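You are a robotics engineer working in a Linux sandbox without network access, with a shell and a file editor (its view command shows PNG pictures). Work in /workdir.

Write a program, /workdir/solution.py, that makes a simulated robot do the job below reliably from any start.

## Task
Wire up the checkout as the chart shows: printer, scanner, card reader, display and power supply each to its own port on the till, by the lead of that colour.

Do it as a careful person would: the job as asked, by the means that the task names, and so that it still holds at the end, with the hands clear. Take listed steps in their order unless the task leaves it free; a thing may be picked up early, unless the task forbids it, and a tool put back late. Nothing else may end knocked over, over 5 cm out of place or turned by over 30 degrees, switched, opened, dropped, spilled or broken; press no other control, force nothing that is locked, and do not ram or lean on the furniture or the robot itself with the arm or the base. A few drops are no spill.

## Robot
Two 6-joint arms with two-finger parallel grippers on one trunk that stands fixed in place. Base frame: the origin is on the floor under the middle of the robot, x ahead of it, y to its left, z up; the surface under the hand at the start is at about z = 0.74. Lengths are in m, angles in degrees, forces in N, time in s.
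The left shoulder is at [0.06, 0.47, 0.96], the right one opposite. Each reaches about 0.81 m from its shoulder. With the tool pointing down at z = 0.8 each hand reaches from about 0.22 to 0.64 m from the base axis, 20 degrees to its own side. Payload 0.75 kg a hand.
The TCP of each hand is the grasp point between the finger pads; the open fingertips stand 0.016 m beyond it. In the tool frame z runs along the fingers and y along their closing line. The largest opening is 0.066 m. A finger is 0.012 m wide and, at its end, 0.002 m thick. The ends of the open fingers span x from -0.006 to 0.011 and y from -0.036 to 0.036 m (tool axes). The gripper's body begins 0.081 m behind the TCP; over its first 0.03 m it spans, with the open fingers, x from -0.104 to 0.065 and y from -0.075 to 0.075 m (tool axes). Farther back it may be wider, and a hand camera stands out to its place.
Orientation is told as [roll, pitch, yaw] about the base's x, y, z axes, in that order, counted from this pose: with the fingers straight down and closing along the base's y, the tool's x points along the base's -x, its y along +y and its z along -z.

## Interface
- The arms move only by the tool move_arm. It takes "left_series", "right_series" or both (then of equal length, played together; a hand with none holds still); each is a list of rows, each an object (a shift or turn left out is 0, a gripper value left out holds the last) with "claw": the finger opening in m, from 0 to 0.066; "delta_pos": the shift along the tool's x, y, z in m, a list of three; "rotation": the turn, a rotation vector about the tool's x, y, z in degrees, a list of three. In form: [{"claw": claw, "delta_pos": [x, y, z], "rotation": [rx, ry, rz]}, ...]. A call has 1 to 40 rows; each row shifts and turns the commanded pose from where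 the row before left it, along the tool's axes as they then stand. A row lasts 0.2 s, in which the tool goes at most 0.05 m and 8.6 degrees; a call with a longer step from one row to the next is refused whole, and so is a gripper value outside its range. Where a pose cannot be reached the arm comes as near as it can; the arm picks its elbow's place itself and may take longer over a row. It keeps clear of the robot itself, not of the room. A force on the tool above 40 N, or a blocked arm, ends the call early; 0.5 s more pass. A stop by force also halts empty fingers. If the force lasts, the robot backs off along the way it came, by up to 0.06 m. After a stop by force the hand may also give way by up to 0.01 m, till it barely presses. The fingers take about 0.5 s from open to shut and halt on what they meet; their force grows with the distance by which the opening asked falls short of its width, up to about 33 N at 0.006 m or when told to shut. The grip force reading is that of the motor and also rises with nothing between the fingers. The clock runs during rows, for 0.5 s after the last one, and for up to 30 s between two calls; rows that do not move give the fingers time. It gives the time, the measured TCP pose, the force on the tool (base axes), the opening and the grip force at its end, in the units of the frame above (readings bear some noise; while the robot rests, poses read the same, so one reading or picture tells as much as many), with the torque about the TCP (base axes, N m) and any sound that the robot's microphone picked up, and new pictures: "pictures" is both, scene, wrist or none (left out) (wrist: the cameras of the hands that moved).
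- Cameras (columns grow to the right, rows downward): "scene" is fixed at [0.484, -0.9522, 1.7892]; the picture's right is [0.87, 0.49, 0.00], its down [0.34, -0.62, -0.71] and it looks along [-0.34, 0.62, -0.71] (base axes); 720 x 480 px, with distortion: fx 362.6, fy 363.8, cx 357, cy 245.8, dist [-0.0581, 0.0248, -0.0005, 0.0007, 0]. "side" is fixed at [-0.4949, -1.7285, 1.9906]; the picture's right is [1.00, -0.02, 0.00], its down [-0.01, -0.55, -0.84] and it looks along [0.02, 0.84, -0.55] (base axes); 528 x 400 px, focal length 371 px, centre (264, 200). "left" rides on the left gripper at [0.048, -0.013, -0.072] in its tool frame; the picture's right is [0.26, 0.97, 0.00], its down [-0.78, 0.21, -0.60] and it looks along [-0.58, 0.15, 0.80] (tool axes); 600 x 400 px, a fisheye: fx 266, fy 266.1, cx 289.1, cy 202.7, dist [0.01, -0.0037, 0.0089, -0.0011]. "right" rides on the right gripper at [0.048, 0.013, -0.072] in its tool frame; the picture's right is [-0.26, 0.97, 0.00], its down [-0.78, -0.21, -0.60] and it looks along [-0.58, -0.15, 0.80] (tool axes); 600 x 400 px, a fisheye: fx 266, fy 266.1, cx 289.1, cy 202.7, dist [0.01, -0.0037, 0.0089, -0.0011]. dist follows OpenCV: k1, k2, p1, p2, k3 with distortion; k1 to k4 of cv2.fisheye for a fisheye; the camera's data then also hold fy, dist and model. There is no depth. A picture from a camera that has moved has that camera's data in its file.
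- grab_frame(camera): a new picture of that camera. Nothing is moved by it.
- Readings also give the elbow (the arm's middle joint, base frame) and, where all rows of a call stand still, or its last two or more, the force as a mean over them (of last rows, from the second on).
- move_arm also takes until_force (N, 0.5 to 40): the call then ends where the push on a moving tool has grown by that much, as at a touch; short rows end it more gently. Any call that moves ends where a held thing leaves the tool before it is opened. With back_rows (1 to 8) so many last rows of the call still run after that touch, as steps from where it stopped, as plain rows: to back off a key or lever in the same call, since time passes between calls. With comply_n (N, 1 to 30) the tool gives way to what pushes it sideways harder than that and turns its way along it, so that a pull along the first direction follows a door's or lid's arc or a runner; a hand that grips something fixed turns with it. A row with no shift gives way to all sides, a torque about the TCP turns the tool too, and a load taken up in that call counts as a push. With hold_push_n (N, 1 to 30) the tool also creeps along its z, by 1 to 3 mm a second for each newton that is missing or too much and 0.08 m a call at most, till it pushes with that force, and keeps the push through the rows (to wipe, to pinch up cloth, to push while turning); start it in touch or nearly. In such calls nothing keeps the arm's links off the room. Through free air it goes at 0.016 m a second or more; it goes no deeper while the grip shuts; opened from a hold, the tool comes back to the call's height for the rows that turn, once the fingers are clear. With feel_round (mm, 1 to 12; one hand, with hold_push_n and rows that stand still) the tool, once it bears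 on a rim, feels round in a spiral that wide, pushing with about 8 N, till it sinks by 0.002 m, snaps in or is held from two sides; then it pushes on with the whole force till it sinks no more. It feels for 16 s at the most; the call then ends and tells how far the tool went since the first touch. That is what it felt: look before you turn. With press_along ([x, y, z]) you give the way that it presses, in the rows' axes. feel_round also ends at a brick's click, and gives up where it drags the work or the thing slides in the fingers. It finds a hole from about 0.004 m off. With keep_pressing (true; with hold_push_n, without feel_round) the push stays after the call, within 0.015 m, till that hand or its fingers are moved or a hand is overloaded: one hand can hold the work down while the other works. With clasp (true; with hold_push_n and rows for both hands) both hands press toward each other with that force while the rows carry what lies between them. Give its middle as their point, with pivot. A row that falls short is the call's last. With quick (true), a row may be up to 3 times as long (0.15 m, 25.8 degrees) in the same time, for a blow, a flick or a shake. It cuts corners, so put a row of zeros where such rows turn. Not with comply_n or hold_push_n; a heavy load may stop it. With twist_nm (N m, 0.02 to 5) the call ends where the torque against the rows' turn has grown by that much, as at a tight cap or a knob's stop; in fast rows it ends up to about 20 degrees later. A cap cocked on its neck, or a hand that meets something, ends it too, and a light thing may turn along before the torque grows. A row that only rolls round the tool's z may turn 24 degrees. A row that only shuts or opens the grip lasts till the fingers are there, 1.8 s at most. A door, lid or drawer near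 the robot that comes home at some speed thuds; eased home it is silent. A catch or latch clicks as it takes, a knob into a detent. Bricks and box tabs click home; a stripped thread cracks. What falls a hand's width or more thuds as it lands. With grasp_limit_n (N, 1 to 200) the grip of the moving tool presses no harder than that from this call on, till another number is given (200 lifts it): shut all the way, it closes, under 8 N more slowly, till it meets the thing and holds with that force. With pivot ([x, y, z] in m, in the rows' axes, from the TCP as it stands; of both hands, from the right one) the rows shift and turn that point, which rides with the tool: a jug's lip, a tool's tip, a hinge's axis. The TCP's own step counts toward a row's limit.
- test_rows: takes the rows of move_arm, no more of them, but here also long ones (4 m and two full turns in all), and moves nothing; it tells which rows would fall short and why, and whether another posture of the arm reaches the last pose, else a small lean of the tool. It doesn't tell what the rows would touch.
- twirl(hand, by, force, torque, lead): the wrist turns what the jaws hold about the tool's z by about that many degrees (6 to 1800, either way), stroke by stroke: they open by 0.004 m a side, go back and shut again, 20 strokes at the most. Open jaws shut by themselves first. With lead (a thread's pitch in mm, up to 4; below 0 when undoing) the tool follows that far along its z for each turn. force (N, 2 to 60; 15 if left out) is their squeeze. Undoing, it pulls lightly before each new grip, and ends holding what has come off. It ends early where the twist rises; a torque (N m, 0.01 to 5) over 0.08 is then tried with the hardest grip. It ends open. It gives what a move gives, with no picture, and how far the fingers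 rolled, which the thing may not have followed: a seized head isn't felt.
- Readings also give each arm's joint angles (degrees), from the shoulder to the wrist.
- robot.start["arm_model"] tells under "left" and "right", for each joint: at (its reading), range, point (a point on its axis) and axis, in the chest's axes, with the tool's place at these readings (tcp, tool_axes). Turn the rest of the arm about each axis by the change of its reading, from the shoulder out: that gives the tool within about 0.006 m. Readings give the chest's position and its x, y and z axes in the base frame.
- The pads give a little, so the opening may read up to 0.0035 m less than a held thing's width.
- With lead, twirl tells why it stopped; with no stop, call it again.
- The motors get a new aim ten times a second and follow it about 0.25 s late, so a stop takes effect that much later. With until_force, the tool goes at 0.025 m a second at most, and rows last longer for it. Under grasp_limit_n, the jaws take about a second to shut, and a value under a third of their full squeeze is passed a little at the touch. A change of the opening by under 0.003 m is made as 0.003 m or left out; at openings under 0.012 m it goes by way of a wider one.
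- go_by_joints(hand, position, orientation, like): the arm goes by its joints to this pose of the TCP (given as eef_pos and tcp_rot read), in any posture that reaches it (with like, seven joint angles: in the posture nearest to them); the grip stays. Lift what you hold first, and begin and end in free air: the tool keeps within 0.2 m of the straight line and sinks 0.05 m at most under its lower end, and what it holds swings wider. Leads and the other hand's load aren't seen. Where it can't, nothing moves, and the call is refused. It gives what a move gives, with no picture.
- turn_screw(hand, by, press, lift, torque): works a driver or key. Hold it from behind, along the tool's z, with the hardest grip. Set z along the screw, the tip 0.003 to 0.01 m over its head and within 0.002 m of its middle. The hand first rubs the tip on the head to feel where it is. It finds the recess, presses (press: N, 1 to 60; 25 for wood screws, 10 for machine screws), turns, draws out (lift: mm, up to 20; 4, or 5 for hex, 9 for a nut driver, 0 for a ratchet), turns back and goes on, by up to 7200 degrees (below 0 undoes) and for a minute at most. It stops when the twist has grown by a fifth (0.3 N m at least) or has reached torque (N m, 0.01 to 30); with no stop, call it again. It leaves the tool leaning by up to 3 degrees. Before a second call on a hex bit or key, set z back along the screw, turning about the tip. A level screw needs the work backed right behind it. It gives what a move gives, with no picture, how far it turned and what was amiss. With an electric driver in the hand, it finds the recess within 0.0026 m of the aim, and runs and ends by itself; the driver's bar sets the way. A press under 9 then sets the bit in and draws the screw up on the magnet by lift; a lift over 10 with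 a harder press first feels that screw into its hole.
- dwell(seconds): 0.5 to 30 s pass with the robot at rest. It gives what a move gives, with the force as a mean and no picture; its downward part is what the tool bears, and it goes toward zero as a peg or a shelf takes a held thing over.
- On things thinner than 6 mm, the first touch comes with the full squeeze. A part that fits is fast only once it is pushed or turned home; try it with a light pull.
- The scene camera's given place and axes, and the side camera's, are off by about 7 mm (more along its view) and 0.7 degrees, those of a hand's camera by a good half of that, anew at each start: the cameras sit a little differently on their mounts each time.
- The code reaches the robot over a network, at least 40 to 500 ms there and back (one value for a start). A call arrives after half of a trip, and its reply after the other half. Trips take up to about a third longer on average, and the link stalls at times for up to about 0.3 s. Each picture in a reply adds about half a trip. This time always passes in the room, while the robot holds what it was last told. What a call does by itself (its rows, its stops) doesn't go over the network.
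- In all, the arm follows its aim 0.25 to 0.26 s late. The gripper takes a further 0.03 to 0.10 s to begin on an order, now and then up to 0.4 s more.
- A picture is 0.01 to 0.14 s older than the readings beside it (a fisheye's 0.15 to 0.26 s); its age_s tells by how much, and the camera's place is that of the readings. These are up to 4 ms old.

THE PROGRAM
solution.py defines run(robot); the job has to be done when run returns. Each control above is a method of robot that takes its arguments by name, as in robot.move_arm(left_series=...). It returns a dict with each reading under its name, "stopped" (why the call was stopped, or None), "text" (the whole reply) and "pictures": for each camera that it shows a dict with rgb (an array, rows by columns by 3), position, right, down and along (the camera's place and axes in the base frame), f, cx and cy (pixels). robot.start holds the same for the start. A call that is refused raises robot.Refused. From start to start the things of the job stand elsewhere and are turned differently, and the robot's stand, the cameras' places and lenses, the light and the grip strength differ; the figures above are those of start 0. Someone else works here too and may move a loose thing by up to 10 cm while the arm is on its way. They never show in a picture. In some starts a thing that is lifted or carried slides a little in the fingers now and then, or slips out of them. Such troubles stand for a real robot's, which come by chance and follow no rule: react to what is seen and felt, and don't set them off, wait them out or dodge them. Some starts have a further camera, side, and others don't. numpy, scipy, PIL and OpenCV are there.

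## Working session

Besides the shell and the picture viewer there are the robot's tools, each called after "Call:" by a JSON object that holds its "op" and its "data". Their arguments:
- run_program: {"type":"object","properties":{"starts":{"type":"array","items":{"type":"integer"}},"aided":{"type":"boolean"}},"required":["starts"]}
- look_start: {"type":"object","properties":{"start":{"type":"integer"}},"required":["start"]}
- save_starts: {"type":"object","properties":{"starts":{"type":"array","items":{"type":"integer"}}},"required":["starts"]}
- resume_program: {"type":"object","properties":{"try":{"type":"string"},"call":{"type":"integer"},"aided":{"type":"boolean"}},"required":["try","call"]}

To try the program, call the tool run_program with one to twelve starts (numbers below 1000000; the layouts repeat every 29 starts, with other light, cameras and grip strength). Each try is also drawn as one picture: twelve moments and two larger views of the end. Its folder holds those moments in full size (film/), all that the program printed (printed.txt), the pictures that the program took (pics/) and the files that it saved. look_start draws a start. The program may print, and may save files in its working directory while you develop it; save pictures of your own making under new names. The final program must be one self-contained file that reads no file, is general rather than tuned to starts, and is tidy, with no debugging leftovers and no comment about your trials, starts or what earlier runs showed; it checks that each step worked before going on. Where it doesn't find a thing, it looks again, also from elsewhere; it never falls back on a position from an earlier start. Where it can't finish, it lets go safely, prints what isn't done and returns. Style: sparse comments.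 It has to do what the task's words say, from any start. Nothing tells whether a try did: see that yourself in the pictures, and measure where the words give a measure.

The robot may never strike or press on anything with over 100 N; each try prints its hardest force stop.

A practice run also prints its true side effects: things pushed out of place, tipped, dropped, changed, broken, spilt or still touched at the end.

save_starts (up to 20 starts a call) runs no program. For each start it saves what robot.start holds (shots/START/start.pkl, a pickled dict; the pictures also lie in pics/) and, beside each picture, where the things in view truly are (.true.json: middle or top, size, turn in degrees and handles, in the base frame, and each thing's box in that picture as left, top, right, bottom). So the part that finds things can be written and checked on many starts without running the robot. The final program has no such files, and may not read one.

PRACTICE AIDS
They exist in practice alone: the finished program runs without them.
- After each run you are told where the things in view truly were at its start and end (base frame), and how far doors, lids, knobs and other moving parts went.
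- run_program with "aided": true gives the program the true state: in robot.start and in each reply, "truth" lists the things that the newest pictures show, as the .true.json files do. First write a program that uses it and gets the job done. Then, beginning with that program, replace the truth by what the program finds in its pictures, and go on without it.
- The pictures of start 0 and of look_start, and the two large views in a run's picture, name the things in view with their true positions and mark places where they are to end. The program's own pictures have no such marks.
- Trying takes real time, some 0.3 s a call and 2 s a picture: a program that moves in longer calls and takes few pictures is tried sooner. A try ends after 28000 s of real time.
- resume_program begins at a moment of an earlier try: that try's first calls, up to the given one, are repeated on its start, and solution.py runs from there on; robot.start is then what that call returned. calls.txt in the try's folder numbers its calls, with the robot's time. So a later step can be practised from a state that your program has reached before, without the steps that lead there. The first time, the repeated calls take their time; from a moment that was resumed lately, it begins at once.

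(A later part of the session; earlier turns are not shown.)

```bash
cd /workdir && cat src/f_job.py
```

```text
# ---- The job ----

# The sockets in turn. Of two loose plugs, 1 takes the one nearer to the devices and -1 the other.
ORDER = [(2, -1), (0, 1), (9, 1), (6, 1), (7, 1), (4, 1), (5, -1), (8, 1), (1, 1), (3, 1)]
LOOKOUTS = [(-0.09, -0.42), (-0.2, -0.3), (-0.09, -0.14), (-0.2, 0), (-0.09, 0.14), (-0.2, 0.3), (-0.09, 0.42)]
OFFSETS = [(0, 0), (0, 0), (0, -1.2), (0, 1.2), (1.2, 0), (-1.2, 0)]
CLEAR, DOUBTFUL = 2.2, 1.7
STROKE = 6


def tip_of(arm):
    return arm.held @ shift(arm.shape.nose)


class Job:
    def __init__(self, robot):
        self.sounds, self.table, self.random = [], Table(), np.random.default_rng(0)
        self.arms = [Arm(robot, 'left', 1, self.sounds), Arm(robot, 'right', -1, self.sounds)]
        self.sightings, self.seated, self.at_work = [], set(), set()
        self.failures, self.roll = np.zeros(len(SOCKET_Y)), 60

    # -- Getting ready --

    def in_base(self, arm, x, y, z, pitch=0):
        """A pose given in the base frame, with y toward the arm's own side."""
        return inv(arm.row) @ hand_pose((x, y * arm.side, z), pitch)

    def park(self, arm):
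        if arm in self.at_work:
            arm.travel(self.in_base(arm, 0.3, 0.4, 0.98))
            self.at_work.remove(arm)

    def call_up(self, arm):
        for other in self.arms:
            if other is not arm:
                self.park(other)
        self.at_work.add(arm)

    def measure_mount(self, arm):
        for y in (0.3, 0.2, 0.4):
            arm.move(self.in_base(arm, 0.33, y, 0.96, 10), claw=0.066)
            wide = arm.look()
            arm.grip(0.02)
            mount, quality = fit_mount([wide, arm.look()], arm.mount)
            TRACE.append(('mount', arm.name, quality))  # dev
            if quality > 0.4:
                arm.mount = mount
                return arm.grip(0.066)
        raise Trouble(f'the {arm.name} camera does not show the fingers clearly')

    def sight(self, view, camera):
        """Adds a picture of the row to the calibration."""
        camera, information, met, sought = track_row(view, camera, np.array([10.0] * 3 + [2] * 3), (5, 3, 3, 2))
        TRACE.append(('sight', view.arm.name, met, sought))  # dev
        if met < max(0.75 * sought, 30):
            return False
        view.camera = camera
        doubt = np.linalg.inv(information + 1e-3 * np.eye(6)) + np.diag([0.3] * 3 + [0.06] * 3) ** 2
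        self.sightings.append((view, np.linalg.cholesky(np.linalg.inv(doubt)).T))
        calibrate(self.arms, self.sightings)
        return True

    def survey(self, arm):
        self.call_up(arm)
        for x, y in ((0.37, 0.06), (0.33, 0.0), (0.33, 0.14), (0.3, 0.07)):
            arm.move(self.in_base(arm, x, y, 0.92, -45))
            view = arm.look()
            camera = lock_row(view)
            if camera is not None and self.sight(view, camera):
                break
        else:
            raise Trouble('the till is not in sight')
        for y, z, pitch, yaw in ((0.15, 0.18, -45, 0), (0.27, 0.18, -45, 0), (0.2, 0.19, 0, 0), (0.15, 0.16, -25, -60),
                                 (0.03, 0.16, -25, 45)):
            pose = hand_pose((-0.14, y * arm.side, z), pitch, yaw * arm.side)
            if arm.ease(pose) > 0:
                arm.move(pose)
                view = arm.look()
                self.sight(view, search_row(view, view.camera, (9, 12, 9)))

    def prepare(self):
        for arm in self.arms:
            arm.jump(self.in_base(arm, 0.33, 0.3, 0.98))
        for arm in self.arms:
            self.measure_mount(arm)
        for arm in self.arms:
            self.survey(arm)
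        TRACE.append(('cal', self.arms[0].row, [(a.zeros, a.flange, a.mount) for a in self.arms]))  # dev

    # -- Looking for plugs --

    def solids(self):
        """The devices and the seated plugs, which hide the table."""
        boxes = [box_planes((x + 0.06, y, 0), (0.06, half, height)) for x, y, half, height in DEVICES]
        return boxes + [box_planes((-0.02, SOCKET_Y[k], SOCKET_Z), (0.024, 0.014, 0.01)) for k in self.seated]

    def scan(self, arm):
        ground = Ground(arm.look(), self.solids())
        self.table.update(ground)
        return ground

    def look_down(self, x, y, z=0.2):
        """Scans the table around x, y with the arm that is at work, if it gets there easily."""
        pose = hand_pose((x, y, z))
        arm = max(self.arms, key=lambda arm: min(arm.margins(pose)[0], 0.8) + 0.5 * (arm in self.at_work))
        self.call_up(arm)
        arm.travel(pose, claw=0.066)
        ground = self.scan(arm)
        note('down', ground.view, y)  # dev

    def loose(self, colour, quality):
        count = 2 - sum(SOCKET_LEAD[k] == colour for k in self.seated)
        plugs = [plug.pose for plug in self.table.plugs[colour] if plug.quality > quality]
        return plugs[:count], count

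    def find(self, colour):
        """The loose plugs of a lead: where they were last seen, else from all around."""
        looked = []
        lead = self.table.leads[colour].clip(0.5, None) - 0.5
        last = [plug.pose[1, 3] for plug in self.table.plugs[colour]] + [np.sum(lead * PLACES[..., 1]) / (lead.sum() + 1e-9)]
        lookouts = sorted(LOOKOUTS, key=lambda at: -abs(at[1] - last[0]))
        while True:
            for plug in self.loose(colour, DOUBTFUL)[0]:
                if all(np.linalg.norm(plug[:2, 3] - at) > 0.05 for at in looked):
                    looked.append(plug[:2, 3])
                    x, y, _ = apply(plug, (-0.02, 0, 0))
                    self.look_down(np.clip(x - 0.01, -0.24, -0.075), y, 0.14)
                    break
            else:
                plugs, count = self.loose(colour, CLEAR)
                if len(plugs) == count:
                    return plugs
                if not lookouts:
                    return self.loose(colour, DOUBTFUL)[0]
                self.look_down(*lookouts.pop())

    def look_in_hand(self, arm, search):
        """Measures how the plug sits in the fingers. Gives the picture, and whether the plug showed."""
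        view, shape = arm.look(), arm.shape
        like, starts = likeness(view, shape.colour), [inv(arm.mount) @ arm.held]
        shifts = lattice(np.arange(-7, 7.1), [0], np.arange(-4, 4.1)) * MM
        for pitch in (0, -7, 7, -14, 14, -21, 21) if search else ():
            starts.append(search_plug(view, like, shape, starts[0], shifts, [(0, 0, 0, 0, pitch * DEG, 0)])[1])
        fits = [track_plug(view, like, shape, start, np.array([3, 0.5, 2, 1.5, 4, 1.5])) for start in starts]
        pose, met, sought = max(fits, key=lambda fit: fit[1] / max(fit[2], 30))
        note('hand', view, shape.colour, arm.mount @ pose, met, sought)  # dev
        shows = met > 0.5 * max(sought, 30)
        if shows and (search or shape.colour != 'black'):
            arm.held = arm.mount @ pose
        return view, shows

    def align(self, arm, view, span=None):
        """Corrects the arm's readings by the sockets in this picture."""
        plugs = [(PLUGS[SOCKET_LEAD[k]], inv(view.camera) @ seat(k)) for k in self.seated]
        if arm.shape:
            plugs.append((arm.shape, inv(arm.mount) @ arm.held))

        def hidden(points):
            return np.any([blocked(shape.whole, inv(pose)[:3, 3], points @ pose[:3, :3]) for shape, pose in plugs], 0)

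        camera = search_row(view, view.camera, span) if span else view.camera
        camera, _, met, sought = track_row(view, camera, np.array([1.5] * 3 + [0.3] * 3), (4, 3, 2), hidden)
        TRACE.append(('align', untwist(inv(view.camera @ inv(arm.mount)) @ camera @ inv(arm.mount)) / UNIT, met, sought))  # dev
        if met > 0.65 * sought:
            arm.trim = arm.trim @ arm.mount @ inv(view.camera) @ camera @ inv(arm.mount)
            view.camera = camera

    # -- Handling plugs --

    def pick(self, shape, pose, hold):
        arm, width = hold.arm, breadth(shape, pose)
        self.call_up(arm)

        def above(height, *openings):
            goal = shift(z=height) @ grasp_pose(shape, pose, hold)
            return goal, next((o for o in openings if clearance(goal, o) > 4 * MM), width + 8 * MM)

        goal, claw = above(0.06, 0.066, 0.045)
        arm.travel(goal, claw=claw)
        self.table.forget(pose)
        ground = self.scan(arm)
        note('hover', ground.view, shape.colour, pose)  # dev
        if shape is not CABLE:
            near = [plug.pose for plug in self.table.plugs[shape.colour] if np.linalg.norm((plug.pose - pose)[:2, 3]) < 0.015
                    and abs(wrap(heading(plug.pose) - heading(pose))) < 20 and on_its_side(plug.pose) == on_its_side(pose)]
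            if not near:
                raise Trouble(f'the {shape.colour} plug does not lie as it was seen')
            pose = near[0]
            goal, claw = above(0.025, width + 0.022)
            arm.move(goal, claw=claw)
            close = Ground(arm.look(), [])
            pose, share = close.settle(shape, pose, 4)
            note('close', close.view, shape.colour, pose, share)  # dev
            if share < 0.3:
                raise Trouble(f'the {shape.colour} plug does not show between the fingers')
        crowded = crowding(self.table.taken(shape.colour), shape, pose) > 0.08
        goal, claw = above(0, width + (0.007 if crowded else 0.012))
        if claw < arm.opening - 3 * MM:
            arm.grip(claw)
        arm.move(goal, 0.008)
        TRACE.append(('grasp', untwist(inv(goal) @ arm.pose()) / UNIT, crowded))  # dev
        arm.grip(0)
        arm.shape, arm.held, arm.width = shape, held_pose(shape, hold), width
        self.check_grip(arm)
        arm.move(shift(z=0.12 if shape is CABLE else 0.06) @ goal, 0.015)
        self.check_grip(arm)

    def check_grip(self, arm):
        TRACE.append(('opening', arm.opening, arm.width))  # dev
        if not -(3.5 if arm.shape is CABLE else 2.5) * MM < arm.opening - arm.width < 1 * MM:
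            raise Trouble(f'the fingers do not hold the {arm.shape.colour} by its sides')

    def let_go(self, arm):
        arm.grip(min(arm.opening + 0.01, 0.066))
        pose = arm.pose()
        arm.shape, arm.trim = None, np.eye(4)
        arm.move(shift(*-0.015 * pose[:3, 2]) @ shift(z=0.045) @ arm.pose(), 0.015)

    def lay_down(self, arm, colour, drop):
        if arm.shape is CABLE:
            end = drop @ arm.held
            arm.travel(shift(*0.06 * end[:3, 0]) @ shift(z=0.12) @ drop, 0.02)
        else:
            arm.travel(shift(z=0.06) @ drop, 0.025)
        arm.move(shift(z=1 * MM) @ drop, 0.012)
        self.expect(colour, arm.pose() @ arm.held)
        self.let_go(arm)

    def expect(self, colour, pose):
        self.table.plugs[colour].insert(0, Found(DOUBTFUL + 0.01, pose))

    def aim(self, arm, socket, x, y=0, z=0):
        """The hand's pose with the plug's tip at x, y, z (mm) from the middle of the socket's mouth."""
        return shift(x * MM, y * MM, z * MM) @ seat(socket) @ inv(tip_of(arm))

    def offset(self, arm, socket):
        return (inv(seat(socket)) @ arm.pose() @ tip_of(arm))[:3, 3] / MM

    def approach(self, arm, socket, y, z):
        """Brings the tip into the mouth in small steps, which teach each joint the lead that it needs."""
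        way = arm.joints_for(self.aim(arm, socket, 0)) - arm.joints_for(self.aim(arm, socket, -10))
        arm.lead = arm.sag(arm.q)[1] * np.clip(way / (0.2 * DEG), -1, 1)
        for allowed in (0.9, 1.1, np.inf):
            arm.move(self.aim(arm, socket, -22, y, z), 0.006)
            for x in (-18, -15, -12, -9, -6, -3):
                arm.advance(self.aim(arm, socket, x, y, z), tip_of(arm))
                miss = np.hypot(*self.offset(arm, socket)[1:] - [y, z])
                arm.learn(self.aim(arm, socket, x, y, z), 0.5 * (x > -18))
                step('a', arm, self.offset(arm, socket))  # dev
                if x == -9 and allowed < 1:
                    self.align(arm, self.look_in_hand(arm, False)[0])
            if miss < allowed:
                break
        for x in (-1, 1, 3):
            arm.advance(self.aim(arm, socket, x, y, z), tip_of(arm))
            step('e', arm, self.offset(arm, socket))  # dev

    def press(self, arm, socket, y=0, z=0):
        """Pushes ever harder while keeping the hand in line. Tells whether the plug snapped home."""
        tight, side = arm.shape.nose / MM - STROKE, np.zeros(2)
        heard = len(self.sounds)
        try:
            for force in (2, 4, 6, 9, 12, 15, 18, 21, 24, 27, 30, 32, 32, 32):
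                depth, *off = self.offset(arm, socket) - [0, y, z]
                if depth < tight + 1.5 and np.hypot(*off) > 3.5 or force > 15 and depth < tight - 1.2:
                    break
                if force > 9:
                    side = np.clip(side - 0.7 * np.array(off), -5, 5)
                used = arm.advance(self.aim(arm, socket, depth + 0.5, y, z), tip_of(arm), np.r_[force, side])
                step('p', arm, self.offset(arm, socket), used, 0, self.sounds[heard:])  # dev
                if 'snap' in self.sounds[heard:]:
                    break
        except Trouble as trouble:
            TRACE.append(('info', 'stop', str(trouble)[:60], self.sounds[heard:]))  # dev
            pass
        arm.relax()
        return 'snap' in self.sounds[heard:]

    def withdraw(self, arm, socket):
        """Draws the plug out of the mouth with a moderate pull. Tells whether it came."""
        for force in range(0, 19, 3):
            depth = self.offset(arm, socket)[0]
            if depth < -0.5:
                return True
            arm.advance(self.aim(arm, socket, depth - 3), tip_of(arm), (-force, 0, 0))
            step('w', arm, self.offset(arm, socket))  # dev
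        arm.relax()
        return False

    def regrip(self, hold, socket):
        """Takes a new hold on a plug that sticks in its socket."""
        arm = hold.arm
        depth = min(self.offset(arm, socket)[0], arm.shape.nose / MM)
        arm.grip(arm.width + 0.01)
        arm.held = held_pose(arm.shape, hold._replace(pitch=hand_angles(arm.pose())[0]))
        arm.move(self.aim(arm, socket, depth - 6), 0.004)
        arm.move(self.aim(arm, socket, depth), 0.002)
        arm.grip(0)
        self.check_grip(arm)
        self.align(arm, self.look_in_hand(arm, True)[0])

    def insert(self, hold, socket):
        arm = hold.arm
        arm.travel(self.aim(arm, socket, -90, 0, 20), 0.025)
        for y, z in OFFSETS:
            arm.move(self.aim(arm, socket, -90), 0.02)
            if arm.astray:
                arm.jump(self.aim(arm, socket, -90))
            self.check_grip(arm)
            if not self.look_in_hand(arm, True)[1] and arm.shape.colour != 'black':
                raise Trouble(f'the {arm.shape.colour} plug does not show in the fingers')
            home = self.aim(arm, socket, arm.shape.nose / MM)
            if arm.ease(home) < -0.3 or clearance(home, arm.opening) < 1 * MM:
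                raise Trouble(f'the {arm.shape.colour} plug has shifted in the fingers')
            arm.move(self.aim(arm, socket, -28), 0.015)
            view = arm.look()
            note('row', view)  # dev
            self.align(arm, view, (6, 6, 6))
            self.approach(arm, socket, y, z)
            for _ in range(3):
                if self.press(arm, socket, y, z):
                    TRACE.append(('seated', socket))  # dev
                    self.seated.add(socket)
                    self.let_go(arm)
                    note('seat', arm.look(), socket)  # dev
                    return
                note('stuck', arm.look(), arm.shape.colour, arm.held)  # dev
                if self.offset(arm, socket)[0] < arm.shape.nose / MM - STROKE + 2.5 and self.withdraw(arm, socket):
                    break
                self.regrip(hold, socket)
                y = z = 0
            else:
                if not self.withdraw(arm, socket):
                    self.let_go(arm)
                    raise Trouble(f'the {SOCKET_LEAD[socket]} plug sticks halfway')
        raise Trouble(f'the {arm.shape.colour} plug does not go in')

    def recover(self, arm, colour):
        """Lays down what the hand holds and brings it into free air."""
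        arm.relax()
        if arm.shape is not None:
            pose, (pitch, yaw, _) = arm.pose(), hand_angles(arm.pose())
            if pose[2, 3] > 0.03 and arm.opening > 1 * MM:
                spot = hand_pose((np.clip(pose[0, 3], -0.18, -0.12), pose[1, 3], 0.022), pitch, yaw)
                arm.move(shift(spot[0, 3] - pose[0, 3]) @ pose, 0.015)
                arm.move(spot, 0.012)
            self.expect(colour, arm.pose() @ arm.held)
            self.let_go(arm)
        pose = arm.pose()
        pose[2, 3] = max(pose[2, 3], 0.14)
        arm.travel(pose)
        arm.jump(arm.pose())

    def choose(self, socket, nearer):
        """The next step toward filling a socket."""
        colour, failures = SOCKET_LEAD[socket], self.failures[socket]
        plugs = self.find(colour)
        anchor = next((np.array([-0.04, SOCKET_Y[k]]) for k in self.seated if SOCKET_LEAD[k] == colour), None)
        planner, shape, taken = Planner(self.arms, self.table, socket, anchor), PLUGS[colour], self.table.taken(colour)

        def chance():
            return self.random.random() * min(0.15 * failures, 0.6)

        plans = []
        for rank, plug in enumerate(sorted(plugs, key=lambda plug: -nearer * plug[0, 3])):
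            plan = planner.direct(plug)
            if plan.merit < 0.1:
                relay = planner.relay(shape, plug, chance, self.roll * on_its_side(plug))
                plan = best([plan, relay._replace(merit=relay.merit / 4 - 0.4)])
            plans.append(plan._replace(merit=plan.merit - 0.7 * rank - 3 * crowding(taken, shape, plug) + chance()))
        plan = best(plans)
        if plan.merit < -1.2 or failures % 4 == 3:
            tug = planner.tug(plugs[self.random.integers(len(plugs))] if plugs else None, chance)
            plan = tug if tug.hold else plan
        if not plan.hold:
            raise Trouble(f'no loose {colour} plug is in reach')
        return plan

    def work_on(self, socket, nearer):
        """Takes one plug a step further: into the socket, or to where it can be taken to the socket."""
        plan = self.choose(socket, nearer)
        TRACE.append(('plan', socket, plan.hold[1:], plan.hold.arm.name, plan.merit, plan.pose, plan.shape.colour, plan.drop, len(LOG)))  # dev
        self.pick(plan.shape, plan.pose, plan.hold)
        colour = SOCKET_LEAD[socket]
        self.table.forget(plan.pose)
        if plan.drop is None:
            return self.insert(plan.hold, socket)
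        if on_its_side(plan.pose):
            self.roll = -self.roll
        self.lay_down(plan.hold.arm, colour, plan.drop)

    def wire(self):
        for x, y in LOOKOUTS:
            self.look_down(x, y)
        for steps in (6, 4):
            for socket, nearer in ORDER:
                for _ in range(steps):
                    if socket in self.seated:
                        break
                    try:
                        self.work_on(socket, nearer)
                    except Trouble as trouble:
                        TRACE.append(('trouble', socket, str(trouble)))  # dev
                        self.failures[socket] += 1
                        for arm in self.at_work:
                            for _ in range(3):
                                try:
                                    self.recover(arm, SOCKET_LEAD[socket])
                                    break
                                except Trouble as trouble:
                                    TRACE.append(('trouble', socket, 'recover ' + str(trouble)))  # dev
                    if LOG[-1][2]['time_s'] > LIMIT: return  # dev


def run(robot):
    job = Job(robot)
    job.prepare()
    job.wire()
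    for x, y in LOOKOUTS:  # dev
        job.look_down(x, y)  # dev
    for arm in job.arms:
        job.park(arm)
    print('seated', len(job.seated))
```

```bash
cd /workdir && cat src/e_plan.py src/d_arm.py
```

```text
# ---- Plans ----

FINGERTIP = np.array([4.2, 0, 15.3]) * MM
PITCHES = (-25, -30, -35, -20, -15)
CABLE = Shape('cable', (0, 2.2, 2.2, 2.2, 0, 0, 0, 0, 0, 0))
FREE_END = 0.09
Hold = namedtuple('Hold', 'arm pitch lean turn')
Plan = namedtuple('Plan', 'merit shape pose hold drop')
NO_PLAN = Plan(-np.inf, None, None, None, None)


def best(plans):
    return max(plans, key=lambda plan: plan.merit, default=NO_PLAN)


def seat(socket):
    return shift(0, SOCKET_Y[socket], SOCKET_Z)


def breadth(shape, pose):
    return 2 * shape.half[1 + on_its_side(pose)]


def grasp_pose(shape, pose, hold):
    """The hand's pose with its fingertips beside the middle of a lying thing, just off the table."""
    tip = apply(pose, shape.centre)
    tip[2] = 0.4 * min(shape.half_height, 5.2 * MM) + 4.8 * MM * abs(np.sin(hold.pitch * DEG))
    tip[2] += (breadth(shape, pose) / 2 + 5 * MM) * abs(np.sin(hold.lean * DEG))
    return hand_pose(tip, hold.pitch, heading(pose) + hold.turn, hold.lean) @ shift(*-FINGERTIP)


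def held_pose(shape, hold):
    """Where a plug sits in the hand once the pads have squared it."""
    plug = lying(shape, 0, 0, 0)
    return inv(grasp_pose(shape, plug, hold._replace(lean=0))) @ plug


def ease_of_grasp(shape, pose, hold):
    grasp = grasp_pose(shape, pose, hold)
    if clearance(grasp, breadth(shape, pose) + 8 * MM) < 2 * MM:
        return -1
    return hold.arm.ease(grasp, shift(z=0.06) @ grasp)


def ease_of_insertion(shape, socket, hold):
    home = seat(socket) @ inv(held_pose(shape, hold))
    return hold.arm.ease(home, shift(-0.04) @ home)


def merit(hold, ease):
    return np.sqrt(ease) - abs(hold.lean) / 40 - abs(hold.pitch + 25) / 60 - abs(hold.turn) / 900 if ease > 0 else -np.inf


def crowding(taken, shape, pose):
    """How much of the fingers' room beside a thing is taken."""
    beside = breadth(shape, pose) / 2 + np.arange(1, 8, 1.5) * MM
    zone = lattice(np.arange(-6, 7, 1.5) * MM, np.r_[beside, -beside])
    return read_map(taken, apply(pose, shape.centre)[:2] + turned(zone, heading(pose))).mean()


class Planner:
    """Finds ways to bring a plug to one socket."""

    def __init__(self, arms, table, socket, anchor):
        self.arms, self.table, self.socket, self.anchor = arms, table, socket, anchor
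        self.shape = PLUGS[SOCKET_LEAD[socket]]
        holds = [Hold(arm, pitch, 0, 0) for arm in arms for pitch in PITCHES]
        self.takers = [(hold, ease) for hold in holds for ease in [ease_of_insertion(self.shape, socket, hold)] if ease > 0]

    def direct(self, plug, leans=(0, 10, -10, 20, -20)):
        """A hold in which the plug can go straight into the socket."""
        if on_its_side(plug):
            return NO_PLAN
        return best(Plan(merit(hold, min(ease, ease_of_grasp(self.shape, plug, hold))), self.shape, plug, hold, None)
                    for upright, ease in self.takers for hold in (upright._replace(lean=lean) for lean in leans))

    def spots(self, shape, pose, chance):
        """Places to lay a thing on, each with its cost and the pose that the plug will have; the cheapest come first."""
        taken, ahead = self.table.taken(), FREE_END * (shape is CABLE)
        footprint = lattice(np.arange(-42, 13, 3), np.arange(-18, 19, 3)) * MM
        spots = []
        for x, y, degrees in lattice(np.arange(-0.2, -0.05, 0.02), np.arange(-0.36, 0.37, 0.03), np.arange(-90, 91, 30)):
            spot = lying(shape, x, y, degrees)
            plug = lying(self.shape, *apply(spot, (ahead, 0, 0))[:2], degrees)
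            way = np.linalg.norm((spot - pose)[:2, 3])
            if self.anchor is not None:
                slack = max(np.linalg.norm(pose[:2, 3] - self.anchor), 0.15) if ahead else 0.3
                if np.linalg.norm(spot[:2, 3] - self.anchor) > slack:
                    continue
            cost = 5 * abs(plug[0, 3] + 0.11) + abs(wrap(degrees - heading(pose))) / 600 + way + chance()
            if ahead:
                cost += 8 * max(FREE_END - way, 0)
            spots.append((cost + 4 * read_map(taken, plug[:2, 3] + turned(footprint, degrees)).mean(), spot, plug))
        return sorted(spots, key=lambda entry: entry[0])

    def relay(self, shape, pose, chance, roll=0):
        """A hold, and a bare spot to lay the thing on from which the plug can be taken to the socket.

        A plug that lies on its side is let go with the hand leaning by roll, so that it tips over.
        """
        pitches, leans = ((0, -12, 12), (0,)) if shape is CABLE else ((-25, -35, -12, 0), (0, 10, -10, 20, -20))
        holds = [Hold(*choice) for choice in product(self.arms, pitches, leans, (0, 180))]
        givers = [(hold, ease) for hold in holds for ease in [ease_of_grasp(shape, pose, hold)] if ease > 0]
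        givers, plan = sorted(givers, key=lambda pair: -merit(*pair))[:12], NO_PLAN
        for cost, spot, plug in self.spots(shape, pose, chance) if givers else ():
            if 2 - cost < plan.merit:
                break
            taking = self.direct(plug, (0,)).merit - cost
            for hold, ease in givers:
                if taking + merit(hold, ease) > plan.merit:
                    drop = grasp_pose(shape, spot, hold._replace(lean=roll * (-1 if hold.turn else 1)))
                    if clearance(drop, 0.025) > 5 * MM:
                        ease = min(ease, hold.arm.ease(drop, shift(z=0.06) @ drop))
                        plan = best([plan, Plan(taking + merit(hold, ease), shape, pose, hold, drop)])
        return plan

    def tug(self, plug, chance):
        """A way to move a plug by its cable. Without a plug in sight, the cable is taken where it gets out of sight."""
        places, headings = self.table.strands(self.shape.colour)
        if len(places) < 10:
            return NO_PLAN
        if plug is not None:
            end = apply(plug, (-0.04, 0, 0))[:2]
        else:
            ends = places[places[:, 0] < TABLE_EDGE + 0.012]
            ends = ends if len(ends) and chance() < 0.3 else places
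            away = np.linalg.norm(ends - (places.mean(0) if self.anchor is None else self.anchor), axis=1)
            end = ends[np.argmax(away * [1 + chance() for _ in away])]
        taken, grips = self.table.taken(self.shape.colour), []
        for place, degrees in zip(places[::3], headings[::3]):
            ahead, aside = turned(end - place, -degrees)[0]
            pose = lying(CABLE, *place, degrees + 180 * (ahead < 0))
            cost = 15 * abs(abs(ahead) - 0.035) + 25 * abs(aside) + 4 * crowding(taken, CABLE, pose) + chance()
            if place[0] > TABLE_EDGE + 0.012:
                grips.append((cost, pose))
        for _, pose in sorted(grips, key=lambda grip: grip[0])[:60:4]:
            plan = self.relay(CABLE, pose, chance)
            if plan.hold:
                return plan
        return NO_PLAN


# ---- The arms ----

COMPLIANCE = np.array([0.8, 0.17, 0.24, 0.7, 0.36, 4]) * DEG
LONGEST_LAG = 0.067

# The devices as boxes: front x, middle y, half width, height.
DEVICES = np.array([(0, 345, 57, 100), (20, 345, 50, 140), (0, 195, 34, 67), (8, 195, 35, 140), (0, 0, 119, 67),
                    (0, -185, 36, 80), (30, -185, 36, 125), (0, -290, 37, 67), (40, -290, 75, 225),
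                    (0, -385, 29, 67)]) * MM
FINGER_SKIN = np.vstack([np.linspace(a, b, 6) for line in ([(-1, 2, 15), (-24, 27, -54), (-24, 42, -81)],
                                                           [(9, 2, 16), (18, 22, -30), (27, 29, -45), (19, 42, -81)])
                         for a, b in zip(line, line[1:])]) * MM
HAND_SKIN = np.array([(30, 52, -81), (-30, 52, -81), (-65, 40, -81), (-104, 35, -81), (-104, 0, -81), (65, 30, -65)]) * MM


def clearance(pose, opening, boxes=DEVICES):
    """How far the hand stays from the boxes."""
    half = np.vstack([FINGER_SKIN + [0, opening / 2, 0], HAND_SKIN])
    x, y, z = apply(pose, np.vstack([half, half * [1, -1, 1]])).T[:, :, None]
    return np.maximum.reduce([boxes[:, 0] - x, np.abs(y - boxes[:, 1]) - boxes[:, 2], z - boxes[:, 3]]).min()


class Trouble(Exception):
    """A step did not work."""


class Arm:
    """One arm. The motors' readings are corrected by what its camera has measured."""

    def __init__(self, robot, name, side, sounds):
        self.robot, self.name, self.side, self.sounds = robot, name, side, sounds
        self.mount = frame(orthonormal([[0.2567 * side, 0.9665, 0], [-0.776, 0.2062 * side, -0.596],
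                                        [-0.5761, 0.1529 * side, 0.803]]), [0.0482, -0.0129 * side, -0.0728])
        self.row = shift(0.495, 0.035, 0.74)
        self.zeros, self.flange, self.trim = np.zeros(6), np.eye(4), np.eye(4)
        self.take(robot.start)
        self.command, self.lead, self.astray = self.reading, np.zeros(6), True
        self.shape = self.held = self.width = None

    def take(self, reply):
        turn = Rotation.from_euler('xyz', reply[self.name + '_tcp_rot'], degrees=True).as_matrix()
        self.reading = frame(turn @ DOWN, reply[self.name + '_eef_pos'])
        self.q = np.delete(reply[self.name + '_joint angles'], 2) * DEG
        self.opening = reply[self.name + '_opening']
        self.force = np.array(reply[self.name + '_wrist_force'])
        self.sounds += [sound for sound in ('snap', 'pop') if sound in str(reply.get('heard'))]

    def corrected(self, q, reading, zeros):
        return forward(self.side, q + zeros) @ inv(forward(self.side, q)) @ reading

    def pose(self):
        return inv(self.row) @ self.corrected(self.q, self.reading, self.zeros) @ self.flange @ self.trim

    def joints_for(self, pose):
        return inverse(self.side, self.row @ pose @ inv(self.flange @ self.trim)) - self.zeros

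    def margins(self, pose):
        """The room that a pose leaves to the stretched elbow, the straight wrist and the roll's stop; 1 is plenty."""
        q = self.joints_for(pose) / DEG
        return (q[2] - 26) / 25, min((q[4] - 12) / 15, (115 - abs(q[3])) / 20), (168 - abs(q[5])) / 15

    def ease(self, *poses):
        return min(min(1, *self.margins(pose)) for pose in poses)

    def sag(self, q):
        """How far each joint hangs off its aim, and the half width of its friction's dead band."""
        load = weight_torques(self.side, q)
        hang = load * [0, 0.165, 0.12, 0.6, 0.6, 0]
        band = np.abs(load) * [0, 0.135, 0.17, 0, 0, 0] + [0.12, 0, 0, 0.2, 0.2, 0.1]
        return hang * DEG, band * DEG

    def call(self, control, **arguments):
        try:
            reply = control(**arguments)
        except self.robot.Refused as refusal:
            raise Trouble(str(refusal))
        self.take(reply)
        if reply['stopped']:
            self.command, self.astray = forward(self.side, self.q - self.sag(self.q)[0]), True
            raise Trouble(reply['stopped'])
        return reply

    def play(self, rows, **options):
        return self.call(self.robot.move_arm, **{self.name + '_series': rows}, **options)

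    def send(self, aims, claw=None):
        """Plays joint aims as rows; long steps are split."""
        rows = []
        for q in aims:
            target = forward(self.side, q)
            step = untwist(inv(self.command) @ target)
            parts = int(max(np.linalg.norm(step[:3]) / 0.048, np.linalg.norm(step[3:]) / (8.3 * DEG))) + 1
            for pose in [between(self.command, target, (i + 1) / parts) for i in range(parts)]:
                step, self.command = untwist(inv(self.command) @ pose), pose
                rows.append({'delta_pos': step[:3].tolist(), 'rotation': (step[3:] / DEG).tolist()})
        if claw is not None:
            rows[0]['claw'] = float(claw)
        for first in range(0, len(rows), 40):
            self.play(rows[first:first + 40])

    def jump(self, pose):
        """Goes by the joints, through free air; this also fixes the commanded pose."""
        q = self.joints_for(pose)
        target = forward(self.side, q - self.sag(q)[0])
        angles = Rotation.from_matrix(target[:3, :3] @ DOWN).as_euler('xyz', degrees=True)
        self.call(self.robot.go_by_joints, hand=self.name, position=target[:3, 3].tolist(), orientation=angles.tolist(),
                  like=np.insert(q / DEG, 2, 0).tolist())
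        self.command, self.astray = target, False

    def follow(self, poses, claw=None):
        """One row to each pose, leading every joint by its friction, and then letting it rest."""
        aims, way, before = [], np.zeros(6), self.q
        for q in map(self.joints_for, poses):
            hang, band = self.sag(q)
            way = np.clip(way + (q - before) / (0.15 * DEG), -1, 1)
            aims.append(q - hang + way * band)
            before = q
        self.send(aims + [aims[-1], q - hang], claw)

    def line(self, start, goal, step):
        gap = untwist(inv(start) @ goal)
        count = int(max(np.linalg.norm(gap[:3]) / step, np.linalg.norm(gap[3:]) / (7.5 * DEG))) + 1
        return [between(start, goal, (i + 1) / count) for i in range(count)]

    def move(self, goal, step=0.04, claw=None):
        self.follow(self.line(self.pose(), goal, step), claw)

    def spelled(self, pose):
        """Position and angles of a pose, with the yaw counted the way round that the roll joint takes."""
        q, (pitch, yaw, lean) = self.joints_for(pose), hand_angles(pose)
        rolled = self.side * (q[5] + q[3] * np.cos(q[4]) - q[0]) / DEG
        return np.r_[pose[:3, 3], pitch, rolled + wrap(yaw - rolled), lean]

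    def travel(self, goal, step=0.04, claw=None):
        """Goes to goal on a way that is bent to stay in easy reach and clear of the devices."""
        first, last = self.spelled(self.pose()), self.spelled(goal)
        count = int(max(np.linalg.norm((last - first)[:3]) / step, np.linalg.norm((last - first)[3:]) / 7)) + 1
        shoulder = apply(inv(self.row), [0.06, 0.47 * self.side, 0.96])
        room = 0.012 if self.shape is None else 0.035
        path = []
        for way in np.linspace(first, last, count + 1)[1:-1]:
            for _ in range(60):
                pose = hand_pose(way[:3], *way[3:])
                elbow, wrist, _ = self.margins(pose)
                if elbow < -0.1:
                    way[:2] += 3 * MM * unit(shoulder[:2] - way[:2])
                elif wrist < 0.1 and way[3] < 15:
                    way[3] += 1
                elif clearance(pose, max(self.opening, claw or 0)) < room:
                    way[0] -= 3 * MM
                else:
                    break
            path.append(pose)
        self.follow(path + [goal], claw)

    def pressing_aim(self, pose, point, force):
        q = self.joints_for(pose)
        torques = jacobian(self.side, q, (self.row @ pose @ point)[:3, 3])[:3].T @ self.row[:3, :3] @ force
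        return q - self.sag(q)[0] + self.lead + COMPLIANCE * torques

    def advance(self, pose, point, force=(0, 0, 0)):
        """One step to pose, pressing with a point of the hand. The joints keep the lead that they have needed.

        A command far ahead of the hand counts as a blocked arm, so a hard push leans toward the arm's stiff direction.
        """
        force = np.array(force, float)
        for _ in range(60):
            aim = self.pressing_aim(pose, point, force)
            if np.linalg.norm((forward(self.side, aim) - self.reading)[:3, 3]) < LONGEST_LAG:
                break
            force -= np.sign(force[0]) * np.array([0.1, 0.3 * self.side, 0])
        self.send([aim, aim])
        return force

    def relax(self):
        self.lead = np.zeros(6)
        self.advance(self.pose(), np.eye(4))

    def learn(self, pose, gain):
        self.lead += gain * (self.joints_for(pose) - self.joints_for(self.pose()))

    def grip(self, claw):
        self.play([{'claw': float(claw)}])

    def look(self):
        return View(self.play([{}], pictures='wrist')['pictures'][self.name], self)


def calibrate(arms, sightings):
    """Fits the row's place and each arm's true joint zeros to the camera poses that the row has shown."""
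    spread = np.r_[50, 100, 2, 3, np.tile([1.2, 0.5, 0.5, 3, 2, 2.5, 0.7, 0.7, 0.8, 0.2, 0.2, 0.1], len(arms))]

    def unpack(x):
        row = frame(rot_z(x[3] * DEG), x[:3] * MM + [0.495, 0.035, 0.74])
        return row, {arm: (part[:6] * DEG, twist(part[6:] * UNIT)) for arm, part in zip(arms, x[4:].reshape(-1, 12))}

    def residuals(x):
        row, parts = unpack(x)
        out = [x / spread]
        for view, weight in sightings:
            zeros, flange = parts[view.arm]
            camera = view.arm.corrected(view.q, view.reading, zeros) @ flange @ view.arm.mount
            out.append(weight @ (untwist(inv(row @ view.camera) @ camera) / UNIT))
        return np.concatenate(out)

    x = np.zeros(len(spread))
    for step in range(5):
        r, jac = linearise(lambda d: residuals(x + d), len(x))
        misfit = np.sum(r[len(x):].reshape(-1, 6) ** 2, 1)
        weight = np.r_[np.ones(len(x)), np.repeat(1 / (1 + misfit / 20 * (step > 1)), 6)]
        x -= np.linalg.solve(jac.T * weight @ jac, jac.T * weight @ r)
    row, parts = unpack(x)
    for arm in arms:
        arm.row, (arm.zeros, arm.flange), arm.trim = row, parts[arm], np.eye(4)
    return misfit
```

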